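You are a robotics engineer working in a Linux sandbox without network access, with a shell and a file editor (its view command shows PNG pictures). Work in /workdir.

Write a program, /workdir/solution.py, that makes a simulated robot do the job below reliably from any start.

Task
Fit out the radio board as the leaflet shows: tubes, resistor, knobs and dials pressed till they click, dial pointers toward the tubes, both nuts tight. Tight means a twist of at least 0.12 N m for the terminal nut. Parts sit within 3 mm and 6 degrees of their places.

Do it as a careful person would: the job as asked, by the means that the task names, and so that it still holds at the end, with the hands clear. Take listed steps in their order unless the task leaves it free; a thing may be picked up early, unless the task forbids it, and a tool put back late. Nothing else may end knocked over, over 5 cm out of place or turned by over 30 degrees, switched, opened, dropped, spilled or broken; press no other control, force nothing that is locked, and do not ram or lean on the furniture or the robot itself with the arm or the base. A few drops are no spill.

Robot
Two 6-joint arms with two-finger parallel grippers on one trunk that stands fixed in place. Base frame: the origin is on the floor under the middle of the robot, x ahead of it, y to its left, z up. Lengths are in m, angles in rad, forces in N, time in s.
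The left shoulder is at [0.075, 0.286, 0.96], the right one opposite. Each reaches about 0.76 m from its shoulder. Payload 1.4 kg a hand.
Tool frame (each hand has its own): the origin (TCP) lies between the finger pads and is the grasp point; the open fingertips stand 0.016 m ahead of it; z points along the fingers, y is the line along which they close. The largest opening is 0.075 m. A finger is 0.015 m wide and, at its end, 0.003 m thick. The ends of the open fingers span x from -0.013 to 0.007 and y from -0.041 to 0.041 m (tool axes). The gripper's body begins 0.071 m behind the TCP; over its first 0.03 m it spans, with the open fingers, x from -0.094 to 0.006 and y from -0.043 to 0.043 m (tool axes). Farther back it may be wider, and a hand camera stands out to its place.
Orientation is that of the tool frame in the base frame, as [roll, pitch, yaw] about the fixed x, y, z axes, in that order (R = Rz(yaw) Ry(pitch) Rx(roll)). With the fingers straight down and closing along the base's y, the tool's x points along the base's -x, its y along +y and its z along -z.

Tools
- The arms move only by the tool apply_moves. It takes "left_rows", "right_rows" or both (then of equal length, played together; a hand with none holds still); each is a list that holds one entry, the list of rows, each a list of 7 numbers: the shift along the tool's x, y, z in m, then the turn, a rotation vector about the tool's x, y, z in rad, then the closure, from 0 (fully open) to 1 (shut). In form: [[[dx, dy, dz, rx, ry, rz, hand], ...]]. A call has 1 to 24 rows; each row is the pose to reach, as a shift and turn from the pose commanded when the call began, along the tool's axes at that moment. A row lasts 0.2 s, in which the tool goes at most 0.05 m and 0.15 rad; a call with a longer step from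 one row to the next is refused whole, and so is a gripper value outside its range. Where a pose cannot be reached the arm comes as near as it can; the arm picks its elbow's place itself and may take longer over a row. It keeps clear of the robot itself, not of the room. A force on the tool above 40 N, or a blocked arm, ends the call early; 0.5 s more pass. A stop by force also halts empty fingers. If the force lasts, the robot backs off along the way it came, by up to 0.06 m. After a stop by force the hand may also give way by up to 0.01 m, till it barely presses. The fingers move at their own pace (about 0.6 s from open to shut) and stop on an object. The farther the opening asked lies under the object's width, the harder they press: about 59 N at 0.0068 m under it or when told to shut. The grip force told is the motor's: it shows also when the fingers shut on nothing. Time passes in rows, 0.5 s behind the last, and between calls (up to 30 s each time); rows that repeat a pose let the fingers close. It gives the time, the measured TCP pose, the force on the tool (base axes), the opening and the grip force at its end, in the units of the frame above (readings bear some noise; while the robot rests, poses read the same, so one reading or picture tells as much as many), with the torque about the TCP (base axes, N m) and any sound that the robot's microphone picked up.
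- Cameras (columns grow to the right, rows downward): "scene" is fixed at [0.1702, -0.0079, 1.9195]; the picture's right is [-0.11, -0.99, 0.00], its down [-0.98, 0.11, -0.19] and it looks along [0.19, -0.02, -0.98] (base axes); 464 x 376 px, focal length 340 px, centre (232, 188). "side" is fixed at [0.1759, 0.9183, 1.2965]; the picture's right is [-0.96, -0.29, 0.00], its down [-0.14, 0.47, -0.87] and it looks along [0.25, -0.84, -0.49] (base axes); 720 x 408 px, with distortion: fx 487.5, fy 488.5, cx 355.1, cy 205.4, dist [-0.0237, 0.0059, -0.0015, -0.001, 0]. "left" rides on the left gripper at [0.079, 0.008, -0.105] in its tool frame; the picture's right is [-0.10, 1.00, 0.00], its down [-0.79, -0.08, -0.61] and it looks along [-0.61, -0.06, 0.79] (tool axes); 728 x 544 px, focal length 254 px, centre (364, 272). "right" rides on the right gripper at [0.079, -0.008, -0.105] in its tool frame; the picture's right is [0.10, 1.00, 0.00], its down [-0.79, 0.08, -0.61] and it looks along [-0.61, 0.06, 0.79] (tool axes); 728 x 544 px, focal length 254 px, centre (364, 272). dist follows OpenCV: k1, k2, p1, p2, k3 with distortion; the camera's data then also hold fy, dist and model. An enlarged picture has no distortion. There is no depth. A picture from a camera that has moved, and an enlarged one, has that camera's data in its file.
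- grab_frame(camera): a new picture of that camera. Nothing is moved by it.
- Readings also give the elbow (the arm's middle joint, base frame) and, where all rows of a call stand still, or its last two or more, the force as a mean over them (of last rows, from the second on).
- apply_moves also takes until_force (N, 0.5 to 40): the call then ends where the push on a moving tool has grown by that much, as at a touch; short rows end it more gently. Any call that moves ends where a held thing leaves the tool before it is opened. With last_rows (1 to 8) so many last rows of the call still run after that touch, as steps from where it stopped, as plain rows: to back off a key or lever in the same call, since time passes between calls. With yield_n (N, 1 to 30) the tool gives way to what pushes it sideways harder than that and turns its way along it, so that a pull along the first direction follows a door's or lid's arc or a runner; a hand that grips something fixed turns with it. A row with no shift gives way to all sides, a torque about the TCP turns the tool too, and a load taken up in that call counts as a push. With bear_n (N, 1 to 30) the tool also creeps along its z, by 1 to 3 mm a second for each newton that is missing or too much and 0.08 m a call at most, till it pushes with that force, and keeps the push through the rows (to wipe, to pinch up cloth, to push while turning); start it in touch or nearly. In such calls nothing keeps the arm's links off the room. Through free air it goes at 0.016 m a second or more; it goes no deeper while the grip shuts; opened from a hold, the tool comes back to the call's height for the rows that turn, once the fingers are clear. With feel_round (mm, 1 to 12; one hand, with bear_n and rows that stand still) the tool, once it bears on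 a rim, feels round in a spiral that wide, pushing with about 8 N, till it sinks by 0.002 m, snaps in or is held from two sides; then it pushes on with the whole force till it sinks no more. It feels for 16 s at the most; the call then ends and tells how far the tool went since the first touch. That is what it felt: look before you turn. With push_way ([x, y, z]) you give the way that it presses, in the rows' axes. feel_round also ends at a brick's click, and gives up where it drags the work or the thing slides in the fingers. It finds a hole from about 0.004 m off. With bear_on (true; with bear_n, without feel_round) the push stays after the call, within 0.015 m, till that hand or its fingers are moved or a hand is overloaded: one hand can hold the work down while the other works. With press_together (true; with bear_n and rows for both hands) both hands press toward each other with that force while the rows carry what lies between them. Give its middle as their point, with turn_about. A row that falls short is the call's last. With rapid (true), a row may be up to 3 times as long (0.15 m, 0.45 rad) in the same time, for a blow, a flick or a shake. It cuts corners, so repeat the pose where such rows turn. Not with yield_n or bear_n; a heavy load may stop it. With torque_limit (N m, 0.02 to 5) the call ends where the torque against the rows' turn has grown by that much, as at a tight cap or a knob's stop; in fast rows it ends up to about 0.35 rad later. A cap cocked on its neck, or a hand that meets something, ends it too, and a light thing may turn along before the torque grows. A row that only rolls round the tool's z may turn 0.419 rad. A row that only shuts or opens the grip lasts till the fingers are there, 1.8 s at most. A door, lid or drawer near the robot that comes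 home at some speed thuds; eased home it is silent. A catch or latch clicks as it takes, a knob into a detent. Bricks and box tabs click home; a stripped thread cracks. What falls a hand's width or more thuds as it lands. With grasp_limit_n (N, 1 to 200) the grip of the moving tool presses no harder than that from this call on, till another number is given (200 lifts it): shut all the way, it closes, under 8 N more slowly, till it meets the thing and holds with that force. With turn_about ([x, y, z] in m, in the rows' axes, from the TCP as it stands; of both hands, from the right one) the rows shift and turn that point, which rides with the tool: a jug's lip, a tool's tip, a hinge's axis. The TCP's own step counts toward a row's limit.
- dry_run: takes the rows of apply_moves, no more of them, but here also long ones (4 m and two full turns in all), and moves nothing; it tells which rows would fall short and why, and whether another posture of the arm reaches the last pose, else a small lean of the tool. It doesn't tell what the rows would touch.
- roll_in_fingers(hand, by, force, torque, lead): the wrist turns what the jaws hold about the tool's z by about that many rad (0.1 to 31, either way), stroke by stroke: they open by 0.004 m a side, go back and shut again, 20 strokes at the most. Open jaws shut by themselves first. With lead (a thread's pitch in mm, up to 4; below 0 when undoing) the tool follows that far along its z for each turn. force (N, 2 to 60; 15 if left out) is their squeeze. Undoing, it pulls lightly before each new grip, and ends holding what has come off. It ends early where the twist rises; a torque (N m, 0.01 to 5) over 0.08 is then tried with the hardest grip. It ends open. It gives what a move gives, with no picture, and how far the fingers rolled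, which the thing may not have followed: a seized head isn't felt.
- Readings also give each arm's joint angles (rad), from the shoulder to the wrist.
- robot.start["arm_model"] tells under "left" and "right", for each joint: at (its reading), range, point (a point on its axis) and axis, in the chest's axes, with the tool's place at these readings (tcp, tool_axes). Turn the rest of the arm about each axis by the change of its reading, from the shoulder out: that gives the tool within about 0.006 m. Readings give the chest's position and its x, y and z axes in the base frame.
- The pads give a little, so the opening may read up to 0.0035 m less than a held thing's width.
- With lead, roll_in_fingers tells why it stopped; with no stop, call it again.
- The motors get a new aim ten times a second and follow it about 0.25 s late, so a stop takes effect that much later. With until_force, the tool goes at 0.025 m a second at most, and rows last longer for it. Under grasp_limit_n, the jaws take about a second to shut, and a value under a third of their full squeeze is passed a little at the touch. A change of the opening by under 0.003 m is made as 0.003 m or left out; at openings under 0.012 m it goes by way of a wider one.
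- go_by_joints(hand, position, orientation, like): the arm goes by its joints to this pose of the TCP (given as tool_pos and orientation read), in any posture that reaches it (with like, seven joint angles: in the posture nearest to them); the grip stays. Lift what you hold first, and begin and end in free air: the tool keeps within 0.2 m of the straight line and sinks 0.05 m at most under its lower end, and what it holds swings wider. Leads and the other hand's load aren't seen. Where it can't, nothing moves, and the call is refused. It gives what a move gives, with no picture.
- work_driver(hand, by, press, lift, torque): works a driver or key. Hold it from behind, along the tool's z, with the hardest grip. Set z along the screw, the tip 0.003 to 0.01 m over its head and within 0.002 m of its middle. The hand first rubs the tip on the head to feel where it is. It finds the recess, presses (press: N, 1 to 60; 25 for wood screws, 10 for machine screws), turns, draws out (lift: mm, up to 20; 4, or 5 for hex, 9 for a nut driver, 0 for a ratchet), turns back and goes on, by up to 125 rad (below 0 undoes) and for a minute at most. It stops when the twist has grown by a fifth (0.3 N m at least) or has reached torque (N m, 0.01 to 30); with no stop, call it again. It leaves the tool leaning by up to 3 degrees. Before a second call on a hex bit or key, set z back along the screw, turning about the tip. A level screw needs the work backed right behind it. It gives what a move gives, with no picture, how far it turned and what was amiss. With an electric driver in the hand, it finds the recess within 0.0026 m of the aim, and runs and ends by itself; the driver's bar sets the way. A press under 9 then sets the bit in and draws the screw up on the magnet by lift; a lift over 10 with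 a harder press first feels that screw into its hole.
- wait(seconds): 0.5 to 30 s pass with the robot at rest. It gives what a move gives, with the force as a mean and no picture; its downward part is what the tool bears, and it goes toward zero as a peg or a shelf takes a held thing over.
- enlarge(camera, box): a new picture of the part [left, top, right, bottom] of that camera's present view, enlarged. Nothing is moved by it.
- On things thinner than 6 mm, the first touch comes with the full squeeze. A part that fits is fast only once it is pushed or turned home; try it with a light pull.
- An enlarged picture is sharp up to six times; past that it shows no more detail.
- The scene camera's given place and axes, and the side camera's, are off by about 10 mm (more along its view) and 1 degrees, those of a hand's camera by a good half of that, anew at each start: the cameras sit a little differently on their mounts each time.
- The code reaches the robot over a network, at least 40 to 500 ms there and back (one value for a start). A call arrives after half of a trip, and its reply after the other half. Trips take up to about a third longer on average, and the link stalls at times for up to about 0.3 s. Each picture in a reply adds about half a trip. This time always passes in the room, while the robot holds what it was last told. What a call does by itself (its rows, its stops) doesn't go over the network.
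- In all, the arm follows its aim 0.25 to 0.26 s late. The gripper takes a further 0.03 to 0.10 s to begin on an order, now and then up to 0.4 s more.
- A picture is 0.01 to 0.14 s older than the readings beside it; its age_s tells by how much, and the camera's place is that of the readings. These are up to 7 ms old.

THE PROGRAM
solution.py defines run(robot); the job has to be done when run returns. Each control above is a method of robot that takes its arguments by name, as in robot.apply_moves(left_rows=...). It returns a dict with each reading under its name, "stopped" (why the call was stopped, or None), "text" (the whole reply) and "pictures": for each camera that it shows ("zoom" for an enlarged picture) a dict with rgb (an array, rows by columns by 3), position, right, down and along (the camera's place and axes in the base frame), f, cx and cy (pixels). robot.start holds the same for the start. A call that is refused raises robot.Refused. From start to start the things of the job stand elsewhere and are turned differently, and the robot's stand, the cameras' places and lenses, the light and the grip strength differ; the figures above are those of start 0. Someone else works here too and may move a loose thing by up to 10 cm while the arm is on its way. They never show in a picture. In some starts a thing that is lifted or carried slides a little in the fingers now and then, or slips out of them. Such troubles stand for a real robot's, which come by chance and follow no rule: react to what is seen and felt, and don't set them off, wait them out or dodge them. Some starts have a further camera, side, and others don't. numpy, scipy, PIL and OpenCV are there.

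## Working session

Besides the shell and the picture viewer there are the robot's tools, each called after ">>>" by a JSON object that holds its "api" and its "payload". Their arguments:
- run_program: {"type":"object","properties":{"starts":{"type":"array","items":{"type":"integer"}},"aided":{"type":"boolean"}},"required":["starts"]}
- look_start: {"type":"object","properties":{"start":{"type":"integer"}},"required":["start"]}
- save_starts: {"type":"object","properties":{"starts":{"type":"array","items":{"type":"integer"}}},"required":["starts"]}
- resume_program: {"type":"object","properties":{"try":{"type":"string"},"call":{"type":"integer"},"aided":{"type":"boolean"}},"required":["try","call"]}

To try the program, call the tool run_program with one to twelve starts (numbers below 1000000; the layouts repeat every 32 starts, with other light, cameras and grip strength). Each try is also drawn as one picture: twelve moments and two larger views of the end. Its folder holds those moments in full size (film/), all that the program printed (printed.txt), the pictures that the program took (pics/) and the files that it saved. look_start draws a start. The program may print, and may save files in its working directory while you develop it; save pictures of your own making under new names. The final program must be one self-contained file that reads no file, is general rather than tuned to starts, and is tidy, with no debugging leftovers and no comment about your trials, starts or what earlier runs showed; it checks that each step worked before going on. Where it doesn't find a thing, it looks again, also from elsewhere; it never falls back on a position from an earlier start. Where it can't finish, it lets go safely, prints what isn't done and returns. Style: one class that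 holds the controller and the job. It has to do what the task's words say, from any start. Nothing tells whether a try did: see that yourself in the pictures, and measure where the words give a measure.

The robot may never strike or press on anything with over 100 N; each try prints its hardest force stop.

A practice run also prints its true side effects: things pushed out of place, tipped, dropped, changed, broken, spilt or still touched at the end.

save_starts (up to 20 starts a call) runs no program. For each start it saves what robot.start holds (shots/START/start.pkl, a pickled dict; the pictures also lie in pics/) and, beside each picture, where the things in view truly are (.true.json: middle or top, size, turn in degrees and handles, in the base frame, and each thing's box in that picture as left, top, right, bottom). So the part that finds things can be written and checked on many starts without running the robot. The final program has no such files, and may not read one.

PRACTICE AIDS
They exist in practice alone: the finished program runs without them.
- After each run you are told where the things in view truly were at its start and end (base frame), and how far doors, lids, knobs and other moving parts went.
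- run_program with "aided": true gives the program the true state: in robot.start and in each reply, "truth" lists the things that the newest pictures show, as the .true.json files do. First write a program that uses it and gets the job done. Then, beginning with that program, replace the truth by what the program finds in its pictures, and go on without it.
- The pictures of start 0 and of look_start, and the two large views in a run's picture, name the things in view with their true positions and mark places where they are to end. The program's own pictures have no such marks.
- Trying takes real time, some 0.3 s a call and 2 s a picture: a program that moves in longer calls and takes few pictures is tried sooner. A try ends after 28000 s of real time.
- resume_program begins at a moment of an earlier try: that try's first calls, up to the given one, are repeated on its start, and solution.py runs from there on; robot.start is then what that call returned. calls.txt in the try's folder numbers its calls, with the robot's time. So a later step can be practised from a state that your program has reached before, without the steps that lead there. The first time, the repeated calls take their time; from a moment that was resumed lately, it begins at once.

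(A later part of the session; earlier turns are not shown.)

```bash
cd /workdir && cat src/a_head.py src/c_control.py
```

```text
"""Fit out the breadboard radio in the order of its leaflet.

Both arms calibrate themselves on the board's markings, find the loose parts
with the hand cameras and fit them one by one under visual control.
Poses are 4x4 matrices in the base frame and may come in batches.
"""
from contextlib import suppress
from types import SimpleNamespace

import cv2
import numpy as np
from scipy.optimize import least_squares
from scipy.spatial.transform import Rotation

MM = 1e-3
DEG = np.pi / 180
X, Y, Z = 0, 1, 2


def turn(axis, angle):
    """Pose turned about one coordinate axis."""
    angle = np.asarray(angle, float)
    pose = np.tile(np.eye(4), angle.shape + (1, 1))
    i, j = (axis + 1) % 3, (axis + 2) % 3
    pose[..., i, i] = pose[..., j, j] = np.cos(angle)
    pose[..., j, i] = np.sin(angle)
    pose[..., i, j] = -np.sin(angle)
    return pose


def shift(x=0.0, y=0.0, z=0.0):
    """Pose moved along the coordinate axes."""
    offset = np.stack(np.broadcast_arrays(x, y, z), -1)
    pose = np.tile(np.eye(4), offset.shape[:-1] + (1, 1))
    pose[..., :3, 3] = offset
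    return pose


def invert(pose):
    inverse = np.array(pose)
    inverse[..., :3, :3] = np.swapaxes(pose[..., :3, :3], -1, -2)
    inverse[..., :3, 3:] = -inverse[..., :3, :3] @ pose[..., :3, 3:]
    return inverse


def to_pose(step):
    """Pose from a shift followed by a rotation vector."""
    step = np.asarray(step, float)
    pose = shift(step[..., 0], step[..., 1], step[..., 2])
    pose[..., :3, :3] = Rotation.from_rotvec(step[..., 3:]).as_matrix()
    return pose


def to_step(pose):
    return np.concatenate([pose[..., :3, 3], Rotation.from_matrix(pose[..., :3, :3]).as_rotvec()], -1)


def carry(pose, points):
    """Points of a frame, seen from the frame that the pose is given in."""
    return points @ np.swapaxes(pose[..., :3, :3], -1, -2) + pose[..., None, :3, 3]


def length(vectors):
    return np.linalg.norm(vectors, axis=-1)


def unit(vectors):
    return vectors / (length(vectors)[..., None] + 1e-12)


def grid(*axes):
    """All combinations of the given values, as one flat array for each axis."""
    return [values.ravel() for values in np.meshgrid(*axes, indexing="ij")]


def wrap(angle, period=2 * np.pi):
    return (angle + period / 2) % period - period / 2


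def first_of(entry):
    return entry[0]


def is_upright(pose):
    return pose[2, 2] > 0.7


def heading_of(pose):
    return np.arctan2(pose[1, 0], pose[0, 0])


def pointing(heading, lean, roll=0.0):
    """Tool orientation: fingers down, leaning toward a heading, camera behind them."""
    return turn(Z, heading) @ turn(Y, np.pi - np.asarray(lean)) @ turn(Z, roll)


# The robot. Each joint is given by its axis and its offset from the joint before.
SIDE = {"left": 1, "right": -1}
OTHER = {"left": "right", "right": "left"}
JOINTS = ((Z, shift()), (Y, shift(0.02)), (Y, shift(z=0.264)),
          (Y, shift(-0.06, 0, 0.245)), (X, shift(z=0.074)), (Z, shift()))
FLANGE = shift(0.044, 0, 0.1663)
LOWEST = np.array([-2.5, -1.5, 0.36, -1.51, -1.51, -2.03])
HIGHEST = np.array([2.5, 2.0, 2.95, 1.51, 1.51, 2.03])
STIFFNESS = np.array([80.0, 80.0, 80.0, 10.0, 10.0, 10.0])
FRICTION_LAG = np.array([0.15, 0.4, 0.3, 0.25, 0.2, 0.2]) * DEG
JOINT_STEP = np.array([0.14, 0.14, 0.16, 0.25, 0.25, 0.3])
RUN_UP = np.array([0.7, 1.2, 1.0, 1.6, 1.6, 1.6]) * DEG
MASSES = ((1, 1.47, (0, 0, 0.132)), (2, 0.98, (-0.03, 0, 0.122)), (3, 0.47, (0, 0, 0.037)),
          (4, 0.4, (0, 0, 0.03)), (5, 0.7, (0.009, 0, 0.086)))
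MOUNT = {"left": to_pose([0.0794, 0.0077, -0.1045, -0.4964, -0.5473, 1.6020]),
         "right": to_pose([0.0791, -0.0077, -0.1040, -0.5332, -0.4845, 1.4156])}
OPENING = 0.075
FINGERTIP = (0, 0, 11 * MM)
FREE = (0, 0, 0)
PARKED = np.array([0, -0.29, 2.0, 1.44, 0, 0])
# Spread of an arm's errors: joint offsets, sag, foot pose and camera mount.
ARM_SPREAD = np.r_[0.01, 0.02, 0.02, 0.05, 0.05, 0.05, 1e-6, 0.001, 0.002, 0.006, 0.015, 1e-6,
                   [0.004] * 3, 0.015, 0.02, 0.002, [0.005] * 3, [0.008] * 3]
# Corners (x, z, thickness) of a finger and (x, y, z) of the gripper's body.
FINGER = np.array([(6, 16, 3), (-7, 16, 3), (6, -10, 8), (6, -45, 21), (6, -62, 21),
                   (-67, -36, 12), (-100, -52, 21), (-100, -62, 21)]) * MM
BODY = np.array(grid((-96, 7), (-46, 46), (-60, -90))).T * MM


def outward(hand, x, y):
    """Heading from an arm's foot to a place."""
    return np.arctan2(y - 0.3 * SIDE[hand], x - 0.06)


def chain(angles):
    """Frames of the six joints and of the tool, seen from the arm's foot."""
    frames = [np.eye(4)]
    for k, (axis, offset) in enumerate(JOINTS):
        frames.append(frames[-1] @ offset @ turn(axis, angles[..., k]))
    return frames[1:] + [frames[-1] @ FLANGE]


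def solve_chain(pose):
    """Joint angles, elbow up, for a tool pose seen from the arm's foot; NaN out of reach."""
    wrist = pose @ invert(FLANGE)
    swing = np.arctan2(wrist[..., 1, 3], wrist[..., 0, 3])
    wrist = turn(Z, -swing) @ wrist
    pitch = np.arctan2(wrist[..., 0, 2], wrist[..., 2, 2]) % (2 * np.pi)
    out = wrist[..., 0, 3] - 0.02 - 0.074 * np.sin(pitch)
    up = wrist[..., 2, 3] - 0.074 * np.cos(pitch)
    upper, fore = 0.264, np.hypot(0.06, 0.245)
    cosine = (out ** 2 + up ** 2 - upper ** 2 - fore ** 2) / (2 * upper * fore)
    bend = np.where(abs(cosine) < 1, np.arccos(np.clip(cosine, -1, 1)), np.nan)
    shoulder = np.arctan2(out, up) - np.arctan2(fore * np.sin(bend), upper + fore * cosine)
    elbow = bend + np.arctan2(0.06, 0.245)
    return np.stack([swing, shoulder, elbow, pitch - shoulder - elbow, -np.arcsin(np.clip(wrist[..., 1, 2], -1, 1)),
                     np.arctan2(wrist[..., 1, 0], wrist[..., 1, 1])], -1)


def joint_torques(frames, point, force, joints=6):
    """Torques that a force at a point puts on the first joints."""
    torques = np.zeros(point.shape[:-1] + (6,))
    for k in range(joints):
        moment = np.cross(point - frames[k][..., :3, 3], force)
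        torques[..., k] = (moment * frames[k][..., :3, JOINTS[k][0]]).sum(-1)
    return torques


def weight_torques(angles):
    frames = chain(angles)
    return sum(joint_torques(frames, (frames[k] @ np.r_[centre, 1])[..., :3], (0, 0, -9.81 * mass), k + 1)
               for k, mass, centre in MASSES)


def finger_corners(width):
    """Corners of both fingers in the tool frame."""
    x, z, thickness = np.vstack([FINGER, FINGER * (1, 1, 0)]).T
    return [np.c_[x, side * (width / 2 + thickness), z] for side in (-1, 1)]


class Failed(Exception):
    """A step did not work out."""


class Stopped(Failed):
    """The robot ended a move early."""


class RadioBuilder:
    """Controller of both arms and the job they do."""

    def __init__(self, robot):
        self.robot = robot
        self.reply = robot.start
        self.random = np.random.default_rng(0)
        # A search that comes up empty or a fit that has no solution raises ValueError.
        self.mishaps = Failed, robot.Refused, ValueError
        self.arms = {hand: SimpleNamespace(
            errors=NO_ERRORS, target=self.angles(hand), aim=None, sense=np.zeros(6), told_offsets=[],
            force=FREE, width=OPENING, held=None, grasp=None, first_grasp=None) for hand in SIDE}
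        self.sounds = []
        self.sightings = []
        self.board_history = []
        self.parts = [SimpleNamespace(kind=spot.kind, place=spot, pose=None, last_seen=None, seated=False, done=False)
                      for spot in PLACES]
        self.walls, self.racks, self.reserved = [], [], []
        self.table = self.doubt = self.scene = self.scene_pose = self.arrivals = None
        self.board_lost = True

    # Kinematics

    @property
    def board(self):
        x, y, yaw = self.board_history[-1]
        return shift(x, y, TABLE + BOARD_TOP) @ turn(Z, yaw)

    def angles(self, hand):
        q, mirror = self.reply[hand + "_joint angles"], -SIDE[hand]
        return np.array([mirror * q[0], q[1], q[3], q[4], mirror * (q[5] - np.pi / 2), mirror * q[6]])

    def tool(self, hand, angles=None):
        return tool_pose(hand, self.angles(hand) if angles is None else angles, self.arms[hand].errors)

    def solve(self, hand, pose):
        """Motor angles that truly bring the tool to the pose; NaN where it is out of reach."""
        errors = self.arms[hand].errors
        angles = solve_chain(invert(foot_pose(hand, errors)) @ pose) - errors[:6]
        angles = angles - errors[6:12] * weight_torques(angles)
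        return np.where(((angles > LOWEST) & (angles < HIGHEST)).all(-1)[..., None], angles, np.nan)

    # Motion

    def reset_aim(self, hand):
        """Give the arm a known command again; rows are relative to it. Failing that, it is where it stands."""
        arm = self.arms[hand]
        pose = tool_pose(hand, arm.target, NO_ERRORS)
        with suppress(self.robot.Refused):
            self.reply = self.robot.go_by_joints(hand=hand, position=pose[:3, 3].tolist(),
                                                 orientation=Rotation.from_matrix(pose[:3, :3]).as_euler("xyz").tolist())
        arm.aim, arm.sense = arm.target, np.zeros(6)

    def send(self, hand, aims):
        """Command these motor angles one after the other, in rows that the robot takes."""
        arm = self.arms[hand]
        rows = [arm.aim]
        for aim in aims:
            poses = chain(np.linspace(rows[-1], aim, 11))[-1]
            steps = 10 * to_step(invert(poses[:-1]) @ poses[1:])
            sweep = max(length(steps[:, :3]).max() / 0.048, length(steps[:, 3:]).max() / 0.145,
                        abs((aim - rows[-1]) / JOINT_STEP).max())
            share = np.linspace(0, 1, 2 + (sweep > 1) * int(1.35 * sweep))[1:, None]
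            rows += list(rows[-1] + (aim - rows[-1]) * (share + share ** 2 * (3 - 2 * share) * 2) / 3)
        for first in range(1, len(rows), 24):
            steps = to_step(invert(chain(arm.aim)[-1]) @ chain(np.array(rows[first:first + 24]))[-1])
            closure = np.full(len(steps), np.clip(1 - arm.width / OPENING, 0, 1))
            self.reply = self.robot.apply_moves(**{hand + "_rows": [np.c_[steps, closure].tolist()]})
            arm.aim = rows[first + len(steps) - 1]
            self.sounds.append(self.reply.get("heard"))
            if self.reply["stopped"] or "out of reach" in self.reply["text"]:
                arm.aim, arm.target, arm.force = None, self.angles(hand), FREE
                raise Stopped(self.reply["stopped"] or "the arm falls short")

    def play(self, hand, path, force=FREE):
        """Follow motor angles, leading each joint by its friction and by what it gives under a growing push."""
        arm, aims = self.arms[hand], []
        if arm.aim is None:
            self.reset_aim(hand)
        point = np.r_[middle_of(arm.held.kind, invert(arm.grasp)) if arm.held else FINGERTIP, 1]
        for target, push in zip(path, np.linspace(arm.force, force, len(path) + 1)[1:]):
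            arm.sense = np.clip(arm.sense + (target - arm.target) / (0.1 * DEG), -1, 1)
            arm.target, frames = target, chain(target)
            give = joint_torques(frames, (frames[-1] @ point)[:3], push) / STIFFNESS
            aims.append(target + FRICTION_LAG * arm.sense + give)
        arm.force = force
        self.send(hand, aims)

    def ease_in(self, hand, pose, onward):
        """Creep up to a pose as if on the way onward, so that friction holds each joint back alike every time."""
        arm = self.arms[hand]
        angles, farther = self.line(hand, pose, pose)[-1], self.line(hand, pose, onward)[-1]
        arm.target, arm.sense, arm.force = angles, np.where(farther - angles > -0.03 * DEG, 1.0, -1.0), FREE
        self.send(hand, [angles + arm.sense * (FRICTION_LAG - share * RUN_UP) for share in (1, 1, 0.6, 0.35, 0.18, 0.07, 0)])

    def line(self, hand, start, end, spacing=8 * MM):
        """Motor angles along a straight move of the tool; near full reach, where the joints race, in smaller steps."""
        step, ends = to_step(invert(start) @ end), self.solve(hand, np.array([start, end]))
        bend = np.nan_to_num(ends[1, 2] - ends[0, 2])
        count = int(max(length(step[:3]) / spacing, length(step[3:]) / 0.1, abs(bend) / (4 * spacing))) + 1
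        path = self.solve(hand, start @ to_pose(np.linspace(0, 1, count + 1)[1:, None] * step))
        if np.isnan(path).any():
            raise Failed("the way leads out of reach")
        return path

    # Looking

    def camera(self, hand, angles=None):
        return self.tool(hand, angles) @ camera_mount(hand, self.arms[hand].errors)

    def look(self, hand, points=None, box=None):
        """A view from a hand's camera, enlarged to just hold the given points."""
        arm, lens = self.arms[hand], self.robot.start["pictures"][hand]
        size = np.array(lens["rgb"].shape[1::-1])
        if points is not None:
            whole = SimpleNamespace(pose=self.camera(hand), focal=lens["f"], centre=np.array([lens["cx"], lens["cy"]]))
            pixels = np.clip(project(whole, points), 0, size)
            span = size * np.clip((np.ptp(pixels, axis=0) / size).max(), 1 / 6, 1)
            corner = np.clip((pixels.min(0) + pixels.max(0) - span) / 2, 0, size - span)
            box = np.r_[corner, corner + span]
        if box is None:
            picture = self.robot.grab_frame(camera=hand)["pictures"][hand]
        else:
            picture = self.robot.enlarge(camera=hand, box=np.round(box, 2).tolist())["pictures"]["zoom"]
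        view = to_view(picture)
        # The told camera pose gives steadier motor angles than their readings, but for an offset.
        told = view.pose @ invert(MOUNT[hand])
        arm.told_offsets.append((told - tool_pose(hand, self.angles(hand), NO_ERRORS))[:3, 3])
        angles = solve_chain(invert(foot_pose(hand, NO_ERRORS)) @ shift(*-np.mean(arm.told_offsets[-20:], 0)) @ told)
        view.hand, view.angles = hand, self.angles(hand) if np.isnan(angles).any() else angles
        view.pose = self.camera(hand, view.angles)
        return view

    def hide_hand(self, view):
        for corners in finger_corners(self.reply[view.hand + "_width"]) + [BODY]:
            hide(view, carry(self.tool(view.hand, view.angles), corners))
        return view

    # Calibration

    def move_board(self, pose):
        """Take the board to lie at this pose from now on, with the parts that sit on it."""
        seated = [(part, invert(self.board) @ part.pose) for part in self.parts if part.seated and part.pose is not None]
        self.board_history.append(np.r_[pose[:2, 3], heading_of(pose)])
        self.board_lost = False
        for part, seat in seated:
            part.pose = self.board @ seat

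    def remember_board(self, view, fit):
        """Keep a sighting of the board, weighed by what its edges tell and by the joints' play."""
        nudged = self.camera(view.hand, view.angles + np.eye(6) * 0.08 * DEG)
        play = to_step(invert(fit.pose) @ view.pose @ invert(nudged) @ fit.pose)
        spread = (np.linalg.inv(fit.information + certainty(50, 50, 50, 20, 20, 20)) + play.T @ play
                  + np.linalg.inv(certainty(0.2, 0.2, 0.2, 0.04, 0.04, 0.04)))
        self.sightings.append((view.hand, view.angles, invert(fit.pose) @ view.pose,
                               np.linalg.inv(np.linalg.cholesky(spread)), len(self.board_history) - 1))

    def calibrate(self):
        """Fit both arms' errors and the board's places to all sightings."""
        groups = {hand: [np.array(column) for column in zip(*[s[1:] for s in self.sightings if s[0] == hand])]
                  for hand in SIDE}

        def misfit(values):
            scaled, places = values[:48].reshape(2, 24), values[48:].reshape(-1, 3)
            boards = shift(places[:, 0], places[:, 1], TABLE + BOARD_TOP) @ turn(Z, places[:, 2])
            misses = [scaled.ravel()]
            for hand, errors in zip(SIDE, scaled * ARM_SPREAD):
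                if groups[hand]:
                    angles, seen, weight, place = groups[hand]
                    cameras = tool_pose(hand, angles, errors) @ camera_mount(hand, errors)
                    misses.append((weight @ to_step(seen @ invert(cameras) @ boards[place])[..., None]).ravel())
            return np.concatenate(misses)

        guess = np.concatenate([arm.errors / ARM_SPREAD for arm in self.arms.values()] + self.board_history)
        values = least_squares(misfit, guess, loss="soft_l1", f_scale=2.5, x_scale="jac", ftol=1e-4).x
        for arm, scaled in zip(self.arms.values(), values[:48].reshape(2, 24)):
            arm.errors = scaled * ARM_SPREAD
        self.board_history = list(values[48:].reshape(-1, 3))

    def sight_board(self, hand, points=None, box=None):
        """Look for the board and use what is seen for the calibration."""
        view = self.hide_hand(self.look(hand, points, box))
        fit = search_board(view, ([self.board] if self.board_history else []) + spot_board(view))
        note('sight', hand, fit and (fit.share, fit.count))
        if fit:
            if self.board_lost:
                self.move_board(fit.pose)
            self.remember_board(view, fit)
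            self.calibrate()
        return fit

    def calibration_poses(self, hand, count):
        """Very different postures, high over the table, that all see the board."""
        draw, many = self.random.uniform, 4000
        x, y = self.board[0, 3] + draw(-0.2, 0.08, many), self.board[1, 3] + draw(-0.25, 0.25, many)
        tools = shift(x, y, draw(0.9, 0.99, many)) @ pointing(
            outward(hand, x, y) + draw(-1.2, 1.2, many), draw(-0.1, 0.9, many), draw(-1.8, 1.8, many))
        angles = self.solve(hand, tools)
        marks = carry(invert(tools @ MOUNT[hand]) @ self.board, np.array([(u, v, 10) for _, u, v in FIXTURES]) * MM)
        across, down = abs(marks[..., 0] / marks[..., 2]), marks[..., 1] / marks[..., 2]
        seen = (across < 1.3) & (down > -1) & (down < np.minimum(0.35, 2 * across - 0.2)) & (length(marks) < 0.33)
        high = carry(tools, hand_balls(0)[:, :3])[..., 2].min(1) > 0.875
        angles = angles[((seen & (marks[..., 2] > 0)).mean(1) > 0.7) & high & (x > 0.27) & (x < 0.55)
                        & (abs(y) < 0.26) & (angles[:, 2] > 0.6) & ~np.isnan(angles).any(1)]
        chosen = [self.arms[hand].target]
        for limit in [1.0] + [np.inf] * (count - 1):
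            novelty = length((angles[:, None] - np.array(chosen)) * (2, 1.5, 1, 1, 1, 0.7)).min(1)
            chosen.append(angles[np.argmax(novelty * (novelty < limit))])
        return chosen[1:]

    def overlook_board(self, hand):
        """Look for the board from high above until it shows."""
        for outlook in BOARD_OUTLOOKS:
            self.play(hand, [self.solve(hand, outlook_pose(hand, *outlook))])
            if self.sight_board(hand, box=(80, 0, 648, 424)):
                return
        raise Failed("the board is not to be seen")

    def calibrate_arm(self, hand):
        self.overlook_board(hand)
        for angles in self.calibration_poses(hand, 6):
            self.play(hand, [angles])
            self.sight_board(hand, carry(self.board, np.array(grid((-0.17, 0.17), (-0.09, 0.09), (0,))).T))
        self.play(hand, [PARKED])
```

```bash
cd /workdir && cat src/f_handle.py
```

```text
    # Handling

    def aimed(self, hand):
        return self.tool(hand, self.arms[hand].target)

    def grip(self, hand, width):
        arm = self.arms[hand]
        arm.width = width
        self.play(hand, [arm.target], arm.force)
        return self.reply[hand + "_width"]

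    def has_slipped(self, hand):
        part = self.arms[hand].held
        return part is not None and self.reply[hand + "_width"] < part.kind.grip[0]

    def glide(self, hand, pose, spacing=8 * MM, force=FREE):
        """Move the tool straight to a pose."""
        self.play(hand, self.line(hand, self.aimed(hand), pose, spacing), force)

    def bear(self, hand, force, steps=3):
        """Push with a force, by aiming as far off as the soft joints give."""
        self.play(hand, [self.arms[hand].target] * steps, force)

    def close_in(self, hand, part, grasp):
        """Bring the tool by sight to a pose in a resting part's frame, going on only while it is in line."""
        back, lead = BACK_OFF, np.zeros(3)
        goal = part.pose @ grasp @ shift(z=-back)
        self.travel(hand, self.solve(hand, goal))
        for _ in range(6):
            view = self.hide_hand(self.look(hand, corners_of(part.kind, part.pose, 8 * MM)))
            fit = self.refit(view, part.kind, part.pose)
            if fit.share < 0.33 or length(fit.pose[:3, 3] - part.pose[:3, 3]) > 12 * MM:
                raise Failed("it is no longer where it was")
            part.pose, tool = fit.pose, self.tool(hand, view.angles)
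            miss = (invert(tool) @ part.pose @ grasp @ shift(z=-back))[:3, 3]
            note('  see', fit.share, back * 1e3, miss * 1e3, lead * 1e3)
            if not back and length(miss * (1, 0.6, 1)) < 1.7 * MM:
                return
            lead += 0.6 * (invert(tool) @ goal)[:3, 3] * (not back, 1, not back)
            back = max(back - 2 * BACK_OFF / 3, 0) if abs(miss[1]) < 0.6 * GAP else back
            goal = part.pose @ grasp @ shift(z=-back)
            self.glide(hand, goal @ shift(*lead))
        if back:
            raise Failed("the hand does not get in line with it")

    def drag(self, part, hand, touch, way):
        """Draw a part that no grasp reaches toward open ground, under the shut fingertips."""
        self.grip(hand, 0)
        self.close_in(hand, part, invert(part.pose) @ shift(z=2 * HOVER) @ part.pose @ touch)
        self.glide(hand, shift(z=-2 * HOVER) @ self.aimed(hand), 1.5 * MM, (0, 0, -2.5))
        part.pose = shift(*way) @ part.pose
        self.glide(hand, shift(*way) @ self.aimed(hand), 4 * MM, (0, 0, -2.5))
        self.bear(hand, FREE)
        self.glide(hand, shift(z=LIFT) @ self.aimed(hand))
        self.leave(hand, part)

    def slide_board(self, way):
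        """Take the empty board by a socket and slide it along the table, easing its weight a little."""
        hand, tool = self.plan_slide(way)
        self.grip(hand, SOCKET_SPAN + 2 * GAP)
        self.travel(hand, self.solve(hand, shift(z=LIFT) @ tool))
        self.glide(hand, tool, 4 * MM)
        self.board_lost = True
        if self.grip(hand, 0) > SOCKET_SPAN - 5 * MM:
            note('socket', self.reply[hand + '_width'] * 1e3)
            with suppress(Stopped):
                self.glide(hand, shift(*way) @ tool, 3 * MM, BOARD_DRAG * (unit(way) + (0, 0, 0.2)))
            note('slid', self.reply[hand + '_wrist_force'], S(invert(self.aimed(hand)) @ self.tool(hand)), self.reply[hand + '_width'] * 1e3)
            self.bear(hand, FREE, 5)
        self.grip(hand, SOCKET_SPAN + 2 * GAP)
        self.glide(hand, shift(z=LIFT) @ self.aimed(hand))

    def leave(self, hand, part):
        """A part that is left leaning or tipped settles in its own way, so its pose is no longer known."""
        part.last_seen = middle_of(part.kind, part.pose)
        if abs(np.arccos(np.clip(part.pose[2, 2], -1, 1)) - part.kind.tilts[:, 0]).min() > 2 * DEG:
            self.park(hand)
            part.pose = None

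    def take(self, hand, part, grasp):
        """Close in on a part and grip it."""
        arm = self.arms[hand]
        self.grip(hand, jaws(part.kind, GAP))
        self.close_in(hand, part, grasp)
        width = self.grip(hand, 0)
        note('gripped', width * 1e3)
        if not -5 * MM < width - jaws(part.kind, 0) < 2 * MM:
            self.grip(hand, jaws(part.kind, GAP))
            raise Failed("the fingers did not close on it properly")
        arm.grasp = arm.first_grasp = centred(invert(part.pose) @ self.tool(hand))
        arm.held, part.pose = part, None

    def pick(self, hand, part, grasp):
        """Take a part, lift it and see how it sits in the fingers."""
        self.take(hand, part, grasp)
        self.glide(hand, shift(z=LIFT) @ self.aimed(hand))
        self.see_held(hand)

    def let_go(self, hand, pose):
        """Leave the held part at this pose and draw back as far as the arm can."""
        arm = self.arms[hand]
        with suppress(Stopped):
            self.bear(hand, FREE, 2)
        part, arm.held = arm.held, None
        part.pose, part.last_seen = pose, middle_of(part.kind, pose)
        self.grip(hand, jaws(part.kind, GAP))
        try:
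            self.glide(hand, self.aimed(hand) @ shift(z=-BACK_OFF))
        except Failed:
            self.withdraw(hand)

    def landing(self, hand, stopovers):
        """A pose to leave the held part in and its height over the table; as a last resort, at any tilt."""
        part = self.arms[hand].held
        anyhow = np.vstack([self.bare_places(part, tilt, 60) @ laid(part.kind, tilt) for tilt in np.arange(0, 181, 15) * DEG])
        anyhow = anyhow @ turn(Z, self.random.uniform(0, 7, len(anyhow)))
        for (poses, onward), heights in ((stopovers, (0, 3, 6, 12)), ((anyhow, 0), (0, 8, 16, 30))):
            for height in np.multiply(heights, MM):
                pose = self.destination(hand, shift(z=height) @ poses, onward)
                if pose is not None:
                    return pose, height
        raise Failed("there is no room to put it down")

    def set_down(self, hand, stopovers=None):
        """Put the held part on the bare table, where it can be taken up well again."""
        arm, part = self.arms[hand], self.arms[hand].held
        pose, height = self.landing(hand, stopovers or self.stopovers(part))
        self.travel(hand, self.solve(hand, shift(z=LIFT) @ pose @ arm.grasp))
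        try:
            self.see_held(hand)
        except Failed:
            if self.has_slipped(hand):
                raise
        self.glide(hand, shift(z=5 * MM) @ pose @ arm.grasp)
        self.glide(hand, shift(z=-1.5 * MM) @ pose @ arm.grasp, 2 * MM)
        self.let_go(hand, shift(z=-height) @ pose)
        note('down', np.arccos(pose[2, 2].clip(-1, 1)) / DEG, describe(pose @ arm.grasp), height * 1e3)
        self.leave(hand, part)

    def align(self, hand, seat, play):
        """Bring the held part by sight to a pose on the board."""
        arm, goal = self.arms[hand], self.aimed(hand)
        for gain in (1, 0.7, 0.5, 0.5, 0.5, 0.5):
            self.ease_in(hand, goal, shift(z=-HOVER) @ goal)
            seen = self.measure(hand, seat)
            miss = to_step(invert(seen) @ settle_spin(arm.held.kind, seat, seen))
            note(' align', (seen - seat)[:3, 3] * 1e3, miss[3:] / DEG)
            if length(miss[:3]) > 25 * MM or length(miss[3:]) > 25 * DEG:
                raise Failed("it has shifted in the fingers")
            if length((seen - seat)[:3, 3] * (1, 1, 0.2)) < play and length(miss[3:] * (1, 1, 0.7)) < 1.5 * DEG:
                break
            goal = goal @ invert(arm.grasp) @ to_pose(gain * miss) @ arm.grasp
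        return seen

    def probe(self, hand, spot, seat):
        """Bear on a mount with the held part, harder if it only just bites; gives how far it is off its seat."""
        for push in (4, 10):
            if spot.guided:
                self.bear(hand, (0, 0, -push), 4)
            miss = (self.measure(hand, seat) - seat)[:3, 3]
            note(' probe', miss * 1e3, self.reply[hand + '_wrist_force'], push)
            if not (spot.guided and spot.caught <= miss[2] < spot.biting):
                break
        return miss

    def enter(self, hand, spot, seat):
        """Lower the held part into its mount; where it lands beside it, lift it and try the likeliest spot left."""
        self.travel(hand, self.solve(hand, self.board @ shift(z=spot.headroom) @ seat @ self.arms[hand].grasp))
        if spot.headroom > spot.entry + 20 * MM:
            self.align(hand, shift(z=spot.headroom) @ seat, 2.5 * MM)
        self.glide(hand, shift(z=spot.entry + HOVER - spot.headroom) @ self.aimed(hand))
        sight = (seat - invert(self.board) @ self.camera(hand))[:2, 3]
        aims, chances, lead = carry(turn(Z, np.arctan2(sight[1], sight[0])), AIMS)[:, :2], CHANCES, np.zeros(2)
        spins = list(SPINS * bool(spot.kind.extras))
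        for _ in SPINS:
            aim = aims[chances.argmax()]
            seen = self.align(hand, shift(*(aim + lead), spot.entry + HOVER) @ seat @ turn(Z, spins[0]), 1 * MM)
            top = self.aimed(hand)
            self.glide(hand, shift(z=spot.lowered - (seen - seat)[2, 3]) @ top, 2 * MM)
            miss = self.probe(hand, spot, seat)
            if spot.guided and miss[2] < spot.caught and length(miss[:2]) < 4.5 * MM:
                return self.glide(hand, shift(z=-spot.lowered) @ self.aimed(hand), force=(0, 0, -4))
            if not spot.guided and miss[2] < spot.lowered + 5.5 * MM and length(miss[:2] * (0.8, 1)) < 1.7 * MM:
                return None
            self.glide(hand, top)
            near = np.exp(-0.5 * (length(aims - miss[:2]) / MM) ** 2)
            if spot.guided and miss[2] < spot.biting:
                chances, spins = chances * (near + 0.05), spins[1:]
            else:
                chances, lead = chances * (1.1 - near), np.clip(lead + 0.6 * (aim - miss[:2]), -2.5 * MM, 2.5 * MM)
        raise Failed("it does not go into its place")

    def press(self, hand):
        """Push the held part harder and harder; tells whether it clicked."""
        for force in PUSHES:
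            if "snap" not in str(self.sounds):
                with suppress(Stopped):
                    self.bear(hand, force)
                note(' press', force, self.sounds[-1], self.reply[hand + '_wrist_force'], self.reply['stopped'] and 'stop')
        return "snap" in str(self.sounds)

    def press_home(self, hand, part, seat):
        """Press the held part until it clicks. Where no click is heard, a light pull tells whether it is fast."""
        height = 0.0
        if not self.press(hand):
            self.bear(hand, FREE)
            height = (self.measure(hand, seat) - seat)[2, 3]
            self.glide(hand, shift(z=height + 8 * MM) @ self.aimed(hand), 3 * MM)
            part.seated = (self.measure(hand, seat) - seat)[2, 3] < height + 3 * MM
            note(' pull', height * 1e3, part.seated)
            if not part.seated:
                raise Failed("it does not click")
            self.glide(hand, shift(z=-8 * MM) @ self.aimed(hand))
        self.let_go(hand, self.board @ shift(z=height) @ seat)
        if height > 1.5 * MM:
            raise Failed("it sticks short of its place")

    def insert(self, hand, part, pose):
        """Put the held part in its place, let go of it and make sure that it is there."""
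        seat = invert(self.board) @ pose
        self.sounds = []
        self.enter(hand, part.place, seat)
        if part.place.snaps:
            part.seated = True
            self.press_home(hand, part, seat)
        else:
            self.let_go(hand, self.board @ seat)
            self.check_place(part, hand)
        if not part.seated:
            raise Failed("it does not sit right")

    def press_again(self, part):
        """Take a part that sticks in its mount anew, and press it home."""
        options = [(cost, hand, grasp) for hand in SIDE for grasp, cost in zip(*self.holds(hand, part, part.pose))]
        if not options:
            raise Failed("no grasp reaches it")
        _, hand, grasp = min(options, key=first_of)
        seat = invert(self.board) @ part.pose
        seat[2, 3] = part.place.seat[2, 3]
        self.sounds = []
        self.take(hand, part, grasp)
        self.press_home(hand, part, seat)

    # Tightening

    def plan_strokes(self, part):
        """The hand, and its grasps in clockwise order, that give the longest free stroke round a nut."""
        seat, best = self.board @ part.place.seat, (0, None, None)
        for hand in SIDE:
            obstacles = self.obstacles(hand, without=part)
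            for lean in np.arange(-0.6, 1.1, 0.1):
                grasps = (shift(z=part.kind.grip[1:].mean()) @ pointing(-np.arange(NOTCHES) * 2 * np.pi / NOTCHES, lean)
                          @ shift(2.5 * MM, 0, -8.5 * MM))
                free = sum(self.rate_poses(hand, shift(z=depth) @ seat @ grasps, obstacles, jaws(part.kind, 4 * MM))
                           for depth in (0, -THREAD, LIFT)) < 15
                runs = np.array([np.roll(free, -k) for k in range(NOTCHES // 2)]).cumprod(0).sum(0)
                merit = (runs.max() - 3) * (1 - 0.3 * abs(lean))
                if merit > best[0]:
                    best = merit, hand, np.roll(grasps, -runs.argmax(), 0)[:runs.max()]
        if best[1] is None:
            raise Failed("there is no room to turn it")
        note('strokes', best[1], len(best[2]), describe(seat @ best[2][len(best[2]) // 2]))
        return best[1:]

    def sweep(self, hand, poses):
        """Pass through these tool poses; gives the twist about the vertical that is felt at the end."""
        angles = self.solve(hand, poses)
        if np.isnan(angles).any(1).all():
            raise Failed("the way leads out of reach")
        self.play(hand, angles[~np.isnan(angles).any(1)])
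        return self.reply[hand + "_ft_torque"][2]

    def tighten(self, part):
        """Run a nut down in a light grip, which slips once it is seated, and then pull it tight in a hard one."""
        hand, grasps = self.plan_strokes(part)
        loose, middle = jaws(part.kind, 4 * MM), len(grasps) // 2
        seat = self.board @ part.place.seat
        part.pose = shift(z=part.pose[2, 3] - seat[2, 3]) @ seat
        self.grip(hand, loose)
        self.travel(hand, self.solve(hand, shift(z=LIFT) @ part.pose @ grasps[middle]))
        self.glide(hand, shift(z=12 * MM) @ part.pose @ grasps[middle])
        self.glide(hand, self.see_seated(part, hand)[1] @ grasps[middle])
        self.sweep(hand, self.aimed(hand) @ invert(grasps[middle]) @ grasps[:middle][::-1])
        advance, idle, passes = PITCH * (len(grasps) - 1) / NOTCHES, [], 0
        for stroke in range(int(1.8 * THREAD / advance) + 4):
            if stroke % round(PITCH / advance) == 0:
                error, pose = self.see_seated(part, hand)
                if error is None:
                    raise Failed("it does not show on its post")
                part.pose, pose = part.pose @ shift(z=error[2, 3]), pose @ shift(z=error[2, 3])
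            nearly_down = len(idle) > 1 and seat[2, 3] - part.pose[2, 3] > THREAD - 1.2 * MM
            way = pose @ shift(z=-np.linspace(0, advance, len(grasps))) @ grasps
            self.grip(hand, jaws(part.kind, -1.8 * MM))
            idle.append(self.sweep(hand, way[:-2] if nearly_down else way))
            if nearly_down:
                twist = self.pull_tight(hand, pose, way[-3], np.median(idle))
                passes = passes + 1 + (twist > AMPLE_TWIST) if twist > TWIST else 0
            note(' stroke', stroke, (seat - part.pose)[2, 3] * 1e3, idle[-1], passes, self.reply[hand + '_width'])
            self.grip(hand, loose)
            if passes >= 4:
                return self.glide(hand, shift(z=LIFT) @ self.aimed(hand))
            if not passes:
                part.pose, pose = part.pose @ shift(z=-advance), pose @ shift(z=-advance)
            self.sweep(hand, way[-3 if nearly_down else -1::-1])
        raise Failed("it does not get tight")

    def pull_tight(self, hand, pose, tool, idle):
        """Turn a nut on by small steps in the hardest grip; gives the highest twist that it has borne."""
        self.grip(hand, 0)
        highest = 0.0
        for angle in np.arange(3, 16, 3) * DEG:
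            twist = self.sweep(hand, pose @ turn(Z, [-angle, -angle]) @ invert(pose) @ tool) - idle
            note('  twist', twist, self.sounds[-1])
            highest = max(highest, twist)
            if highest > AMPLE_TWIST or (angle > 5 * DEG and highest < 0.4 * TWIST):
                break
        return highest
```

```bash
cd /workdir && cat src/e_find.py
```

```text
    # Finding things

    def survey(self):
        """Views of the whole table from both hands."""
        views = []
        for hand in SIDE:
            for outlook in OUTLOOKS:
                angles = self.solve(hand, outlook_pose(hand, *outlook))
                if not np.isnan(angles).any() and self.clearances(hand, angles, self.obstacles(hand)).min() > 15 * MM:
                    self.travel(hand, angles)
                    views.append(self.hide_hand(self.look(hand, box=WIDE)))
        return views

    def view_of(self, points, elevation, distance, earlier, shunned=np.zeros(3)):
        """Go and look at these points from about this elevation, not from a shunned side nor as in the earlier views."""
        middle = points.mean(0)

        def cost(rays):
            alike = sum(np.maximum(unit(rays) @ unit(view.pose[:3, 3] - middle) - 0.75, 0) for view in earlier)
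            return (2 * abs(np.arcsin(unit(rays)[:, 2]) - elevation) + 4 * length(rays) + 6 * alike
                    + 3 * np.maximum(unit(rays) @ shunned, 0))

        _, angles, hand = min((self.vantage(hand, middle, cost, distance) for hand in SIDE), key=first_of)
        if angles is None:
            raise Failed("there is no place to look from")
        self.travel(hand, angles)
        return self.hide_hand(self.look(hand, points))

    def search(self, views, parts, least):
        """Find in these views where the given parts lie, if they show with at least this merit; tells whether all do."""
        fixed = self.walls + [place_block(self.board, BOARD_BLOCKS[0])]
        for view in views:
            view.wood, view.usual = wood_map(view, self.table, fixed + self.racks)
        maps = {height * MM: tint_maps(views, height * MM) for height in (7, 17, 35, 60)}
        for kind_of_part in KINDS.values():
            lost = [part for part in parts if part.kind is kind_of_part]
            if lost:
                taken = fixed + [item for part in self.parts if part.pose is not None
                                 for item in blocks_of(part.kind, part.pose)]
                poses = search_parts(views, maps, kind_of_part, self.table, taken, self.doubt, len(lost), least)
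                # Those nearest to the row of sockets go first, before tall tubes stand beside them.
                poses.sort(key=lambda pose: length(((invert(self.board) @ pose)[:2, 3] - (0, 0.1)) * (0.4, 1)))
                for part, pose in zip(lost, poses):
                    part.pose, part.last_seen = pose, middle_of(part.kind, pose)
                note('found', kind_of_part.name, [middle_of(kind_of_part, pose) * 1e3 for pose in poses])
        return all(part.pose is not None for part in parts)

    def calibrate_scene(self):
        """Correct the fixed camera's pose by how it sees the board."""
        whole = to_view(self.robot.start["pictures"]["scene"])
        middle, size = project(whole, self.board[:3, 3]), np.array(whole.clear.shape[::-1])
        corner = np.clip(middle - size / 5, 0, 0.6 * size)
        box = np.round(np.r_[corner, corner + 0.4 * size], 2).tolist()
        view = to_view(self.robot.enlarge(camera="scene", box=box)["pictures"]["zoom"])
        fit = search_board(view, [self.board] + spot_board(view))
        note('scene', fit and (fit.share, S(invert(self.board) @ fit.pose)))
        close = fit and abs(heading_of(invert(self.board) @ fit.pose)) < 10 * DEG
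        self.scene_pose = self.board @ invert(fit.pose) @ whole.pose if close else whole.pose

    def overview(self):
        """The fixed camera's view of the table, with both arms parked."""
        for hand in SIDE:
            self.park(hand)
        view = to_view(self.robot.grab_frame(camera="scene")["pictures"]["scene"])
        view.pose = self.scene_pose
        for hand in SIDE:
            for centre, radius in zip(*self.balls(hand, PARKED, OPENING)):
                hide(view, square_round(centre, radius))
        return view

    def take_stock(self):
        """Calibrate the arms and find the board, its surroundings and the parts."""
        for hand, arm in self.arms.items():
            arm.width = 0.0
            self.play(hand, [PARKED])
        for hand in SIDE:
            self.calibrate_arm(hand)
        self.calibrate_scene()
        views = self.survey()
        self.walls, self.racks, self.table = spot_furniture(views, self.board)
        self.doubt = 0.15 * np.clip(length(MAP - self.board[:3, 3]) / 0.1 - 5.2, 0, 1.5)
        self.search(views, self.parts, 0.4)
        self.scene = self.overview()

    def examine(self, part):
        """Look closely at a loose part, from several sides if need be; tells whether it is really there."""
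        kind_of_part, views, surest = part.kind, [], 1.0
        for remaining in (2, 1, 0):
            # A coil's pins show from low down, and not from its top end.
            elevation, shunned = (24, part.pose[:3, 2] * (1, 1, 0)) if kind_of_part.extras else (55, np.zeros(3))
            views.append(self.view_of(corners_of(kind_of_part, part.pose, 20 * MM), elevation * DEG, (0.16, 0.4), views, shunned))
            middle = shift(*middle_of(kind_of_part, part.pose))
            fits = [max((check_part(views, kind_of_part, shift(*shake) @ middle @ turn(Z, end) @ invert(middle) @ part.pose)
                         for shake in np.array([(0, 0), (1, 0), (-1, 0), (0, 1), (0, -1)]) * 9 * MM), key=first_of)
                    for end in ((0,) if is_upright(part.pose) else (0, np.pi))]
            if kind_of_part.extras:
                fits = [fit for fit in fits if not any(is_reversed(view, kind_of_part, fit[1]) for view in views)] or fits
            share, pose = fits[-1] if fits[-1][0] > fits[0][0] + 0.06 else fits[0]
            spins = kind_of_part.period and pose[2, 2] > -0.3
            if spins and share > 0.5:
                lead, spun = max((find_spin(views[-1], kind_of_part, self.refit(views[-1], kind_of_part, near).pose)
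                                  for good, near in fits if good > 0.8 * share), key=first_of)
                surest, pose = (lead, spun) if lead > surest else (surest, pose)
            note('examine', views[-1].hand, [fit[0] for fit in fits], surest, (middle_of(kind_of_part, pose) - middle[:3, 3]) * 1e3, pose[:3, 2] @ part.pose[:3, 2])
            if share > 0.45:
                part.pose, part.last_seen = pose, middle_of(kind_of_part, pose)
                if share > (0.56 if len(views) > 1 else 0.66) and (surest > 3 or not spins or not remaining):
                    return True
            elif len(views) > 1 or share < 0.3:
                break
        return False

    def likely_places(self, part):
        """Sets of points to search for a lost part: what has turned up and where it was, round there, then anywhere."""
        if part.last_seen is not None:
            known = [item for other in self.parts if other.pose is not None for item in blocks_of(other.kind, other.pose)]
            unexplained = self.arrivals * (np.min([gap_to(known, MAP + (0, 0, z)) for z in (0.01, 0.04)], 0) > 5 * MM)
            note('arrivals', [point * 1e3 for point in spot_arrivals(unexplained, part.kind)])
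            below = np.r_[part.last_seen[:2], TABLE]
            yield spot_arrivals(unexplained, part.kind) + [below]
            views = []
            for _ in range(3):
                views.append(self.view_of(square_round(below, 0.13), 70 * DEG, (0.28, 0.45), views))
            if self.search(views, [part], 0.5):
                yield [part.last_seen]
        for _ in range(3):
            if self.search(self.survey(), [part], 0.3):
                yield [part.last_seen]

    def views_round(self, point, reach):
        """Views of a point from up to three sides, well above whatever may lie there."""
        views, self.reserved = [], [block(shift(*point[:2], TABLE), 0, 0, 0, 0.045, 0.16)]
        with suppress(Failed):
            for elevation in (60, 42, 42):
                views.append(self.view_of(square_round(np.r_[point[:2], TABLE + 0.025], reach), elevation * DEG, (0.18, 0.4), views))
        self.reserved = []
        return views

    def identify(self, part, points):
        """Tells whether a part lies near one of these points, in whatever way. A doubtful pose has to show twice."""
        kind_of_part, part.pose = part.kind, None
        things = [item for item in self.things() if not any(item is rack for rack in self.racks)]
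        leads = [(0.6, point, np.inf, 2) for point in points]
        while leads:
            _, point, earlier, looks_left = leads.pop(np.argmax([lead[0] for lead in leads]))
            self.doubt += 0.06 * (length((MAP - point)[..., :2]) < 0.035) * looks_left
            views = self.views_round(point, 0.6 * kind_of_part.height + 0.035)
            share, pose = find_pose(views, kind_of_part, point, things, self.racks) if len(views) > 1 else (0, None)
            note('identify', point * 1e3, share, pose is not None and (middle_of(part.kind, pose) * 1e3, np.arccos(pose[2, 2].clip(-1, 1)) / DEG))
            if share > 0.42:
                point, spine = middle_of(kind_of_part, pose), carry(pose, kind_of_part.balls[:, :3])
                if share > 0.7 or (share > 0.53 and abs(spine - earlier).max() < 6 * MM):
                    part.pose, part.last_seen = pose, point
                    return True
                leads += [(share, point, spine, looks_left - 1)] if looks_left else []
        return False

    def find_again(self, part):
        """Search for a lost part; tells whether it was found."""
        for points in self.likely_places(part):
            if part.pose is not None and self.examine(part):
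                return True
            if self.identify(part, points):
                if part.kind.period:
                    self.examine(part)
                return True
        return False

    def watch_table(self, needed=None):
        """Take a new overview and search for all loose parts that have left their places; one may be needed now."""
        before, self.scene = self.scene, self.overview()
        change, fresh = compare_views(before, self.scene)
        self.arrivals = sample(fresh, map_pixels(self.scene, TABLE + 0.02)) * self.table
        loose = [part for part in self.parts if not part.seated and part.last_seen is not None and part is not needed]
        gone = [part for part in loose
                if part.pose is None or (change_on(self.scene, change, part) > 0.008 and not self.examine(part))]
        note('watch', [part.kind.name for part in gone])
        for part in gone:
            part.pose = None
        if needed and not self.find_again(needed):
            raise Failed("it is not to be found")
        for part in gone:
            if not self.find_again(part):
                part.last_seen = None

    def locate(self, part):
        """Make sure where and how a loose part lies."""
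        if part.pose is None or not self.examine(part):
            part.pose = None
            self.watch_table(part)

    def refit(self, view, kind_of_part, pose):
        """Fit a resting part closely, near a known pose."""
        return fit_part(view, kind_of_part, pose, resting(kind_of_part, pose, 4, 1, 0.4, 6), (7, 4, 2, 1), 0.3 * MM)

    def fit_board(self, view):
        """The board's pose as it shows in a view, whatever may hide some of it."""
        arm, clear = self.arms[view.hand], view.clear.copy()
        self.hide_hand(view)
        for part in self.parts:
            pose = self.tool(view.hand, view.angles) @ invert(arm.grasp) if part is arm.held else part.pose
            for item in [] if pose is None else blocks_of(part.kind, pose):
                hide(view, block_points(item))
        for spread, reaches in ((3, (6, 3, 1.5, 0.8, 0.5)), (8, (14, 9, 6, 3, 1.5, 0.8, 0.5))):
            fit = fit_edges([view], board_edges, self.board, certainty(spread, spread, 2, 0.4, 0.4, spread / 6), reaches)
            note('  board', S(invert(self.board) @ fit.pose), fit.share, fit.count)
            if fit.share > 0.35 or fit.sought < 40:
                view.clear = clear
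                if fit.share <= 0.35:
                    return self.board
                if length((fit.pose - self.board)[:2, 3]) > 7 * MM:
                    self.move_board(fit.pose)
                return fit.pose
        self.board_lost = True
        raise Failed("the board does not show where it was")

    def see_held(self, hand, around=None):
        """Measure how the part sits in the fingers, in a view that also shows the surroundings of a point."""
        arm = self.arms[hand]
        kind_of_part = arm.held.kind
        points = corners_of(kind_of_part, self.tool(hand) @ invert(arm.grasp), 8 * MM)
        view = self.look(hand, points if around is None else np.vstack([points, square_round(around, 0.06)]))
        tool, taken = self.tool(hand, view.angles), invert(arm.first_grasp)

        def fit_near(along, slide=6.0, swivel=8.0, reaches=(12, 7, 4, 2, 1, 0.6)):
            return fit_part(view, kind_of_part, tool @ taken @ shift(z=along),
                            reframe(certainty(slide, 1.5, slide, 0.7, swivel, 0.7), taken), reaches, 0.3 * MM)

        steady, slid = fit_near(0, 1.5, 0.6, (4, 2, 1, 0.6)), fit_near(0)
        for far in map(fit_near, (-12 * MM, 12 * MM) if steady.share < 0.65 else ()):
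            slid = far if far.share > max(slid.share, 0.72) else slid
        # A loose fit always finds a few edges more; the farther it has strayed, the more it has to gain.
        strayed = abs(to_step(invert(steady.pose) @ slid.pose)[:5] / (4 * MM, 4 * MM, 6 * MM, 4 * DEG, 4 * DEG)).max()
        fit = slid if slid.share > steady.share + np.interp(strayed, (0.5, 1), (0.07, 0.16)) else steady
        lead, spun = find_spin(view, kind_of_part, fit.pose) if len(kind_of_part.marks) else (0, fit.pose)
        spin = heading_of(invert(fit.pose) @ spun)
        spin = turn(Z, -spin * (0.4 if abs(spin) < 7 * DEG else 1) * (lead > 8))
        note('  held', S(arm.first_grasp @ invert(tool) @ fit.pose @ invert(spin)), (steady.share, slid.share), lead, kind_of_part.name)
        if fit.share < 0.33:
            raise Failed("it does not show in the fingers")
        arm.grasp = spin @ invert(fit.pose) @ tool
        arm.first_grasp = arm.grasp if fit is slid else spin @ arm.first_grasp
        return view

    def posture_to_show(self, hand):
        """Motor angles that turn the foot of the held part toward the camera of the other, parked hand."""
        arm, draw, count = self.arms[hand], self.random.uniform, 60000
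        camera, foot = self.camera(OTHER[hand], PARKED), invert(arm.grasp)
        rays = unit(np.c_[draw(-1.15, 1.15, count), draw(-0.85, -0.2, count), np.ones(count)])
        tools = shift(*carry(camera, rays * draw(0.2, 0.34, (count, 1))).T) @ to_pose(
            np.c_[0 * rays, Rotation.random(count, self.random).as_rotvec()]) @ arm.grasp
        angles, sight = self.solve(hand, tools), unit((arm.grasp @ invert(tools) @ camera)[:, :3, 3])
        costs = (6 * abs(np.arccos(-sight[:, 2]) - 35 * DEG) + 0.4 * length(angles - arm.target)
                 + np.exp(-np.minimum(angles - LOWEST, HIGHEST - angles) / 0.12).sum(1))
        best = np.argsort(costs)[:np.isfinite(costs).sum()]
        best = best[self.clearances(hand, angles[best], self.obstacles(hand)).min(1) > 18 * MM][:300]
        if not len(best):
            raise Failed("there is no room to show its pins")
        lines, balls = carry(foot, sight[best, None] * np.linspace(0.02, 0.2, 10)[:, None]), hand_balls(arm.width)
        hidden = (length(lines[:, :, None] - balls[:, :3]) - balls[:, 3]).min((1, 2)) < 8 * MM
        return angles[best[np.argmin(hidden)]]

    def see_pins(self, hand):
        """Measure the spin of a held coil with the other hand's camera: from its own, the coil hides its pins."""
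        arm = self.arms[hand]
        kind_of_part, reversals = arm.held.kind, 0
        for _ in range(4):
            self.travel(hand, self.posture_to_show(hand))
            pose = self.tool(hand) @ invert(arm.grasp)
            view = self.hide_hand(self.look(OTHER[hand], corners_of(kind_of_part, pose, 15 * MM)))
            fit = fit_edges([view], lambda eye: solid_edges(kind_of_part.solid, eye, np.array(SHINY), 1.5 * MM), pose,
                            resting(kind_of_part, pose, 6, 6, 2, 2), (14, 9, 5, 3, 1.5, 1), 0.3 * MM)
            lead, spun = max((find_spin(view, kind_of_part, fit.pose @ shift(z=along * MM)) for along in (0, -0.75, -1.5)),
                             key=first_of)
            spin = turn(Z, -heading_of(invert(pose) @ spun))
            note('pins', S(invert(pose) @ fit.pose), fit.share, lead, heading_of(spin) / DEG)
            if fit.share > 0.4 and lead > 4:
                arm.grasp, arm.first_grasp = spin @ arm.grasp, spin @ arm.first_grasp
                return
            reversals += fit.share > 0.4 and is_reversed(view, kind_of_part, fit.pose)
            if reversals > 2:
                arm.grasp, arm.first_grasp = END_FOR_END @ arm.grasp, END_FOR_END @ arm.first_grasp
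                raise Failed("it is held the wrong way round")
        raise Failed("its pins do not show")

    def measure(self, hand, seat):
        """Where the held part is, in the board's frame."""
        view = self.see_held(hand, (self.board @ seat)[:3, 3])
        return invert(self.fit_board(view)) @ self.tool(hand, view.angles) @ invert(self.arms[hand].grasp)

    def see_seated(self, part, hand=None, elevation=45 * DEG):
        """How far a part on the board is off its known pose, and that pose, as this hand or a fresh view shows it."""
        points = np.vstack([square_round(part.pose[:3, 3], 0.06), corners_of(part.kind, part.pose, 5 * MM)])
        view = self.hide_hand(self.look(hand, points)) if hand else self.view_of(points, elevation, (0.16, 0.4), [])
        seat = invert(self.board) @ part.pose
        expected = self.fit_board(view) @ seat
        # The mount holds it from the sides, which settles what one view leaves open.
        fit = fit_part(view, part.kind, expected, resting(part.kind, expected, 1, 3, 1.5, 3), (6, 3, 1.5, 1), 0.2 * MM)
        note('seated', S(invert(expected) @ fit.pose), fit.share)
        return invert(expected) @ fit.pose if fit.share > 0.42 else None, expected

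    def check_place(self, part, hand=None):
        """Look whether a part that nothing holds down sits in its place: with this hand, and then from lower down.

        A view from straight above will not do: it shows no height, and a bare mount looks much like its part.
        """
        part.pose = self.board @ part.place.seat
        slanting = hand and unit((self.camera(hand) - part.pose)[:3, 3])[2] < 0.9
        for witness, elevation, highest in ((hand if slanting else None, 45, 2.5 * MM), (None, 30, 3.5 * MM)):
            error, _ = self.see_seated(part, witness, elevation * DEG)
            if error is not None and error[2, 3] < highest and length(error[:2, 3]) < 4.5 * MM and error[2, 2] > np.cos(5 * DEG):
                part.seated, part.last_seen = True, middle_of(part.kind, part.pose)
                return
        part.pose = None
```

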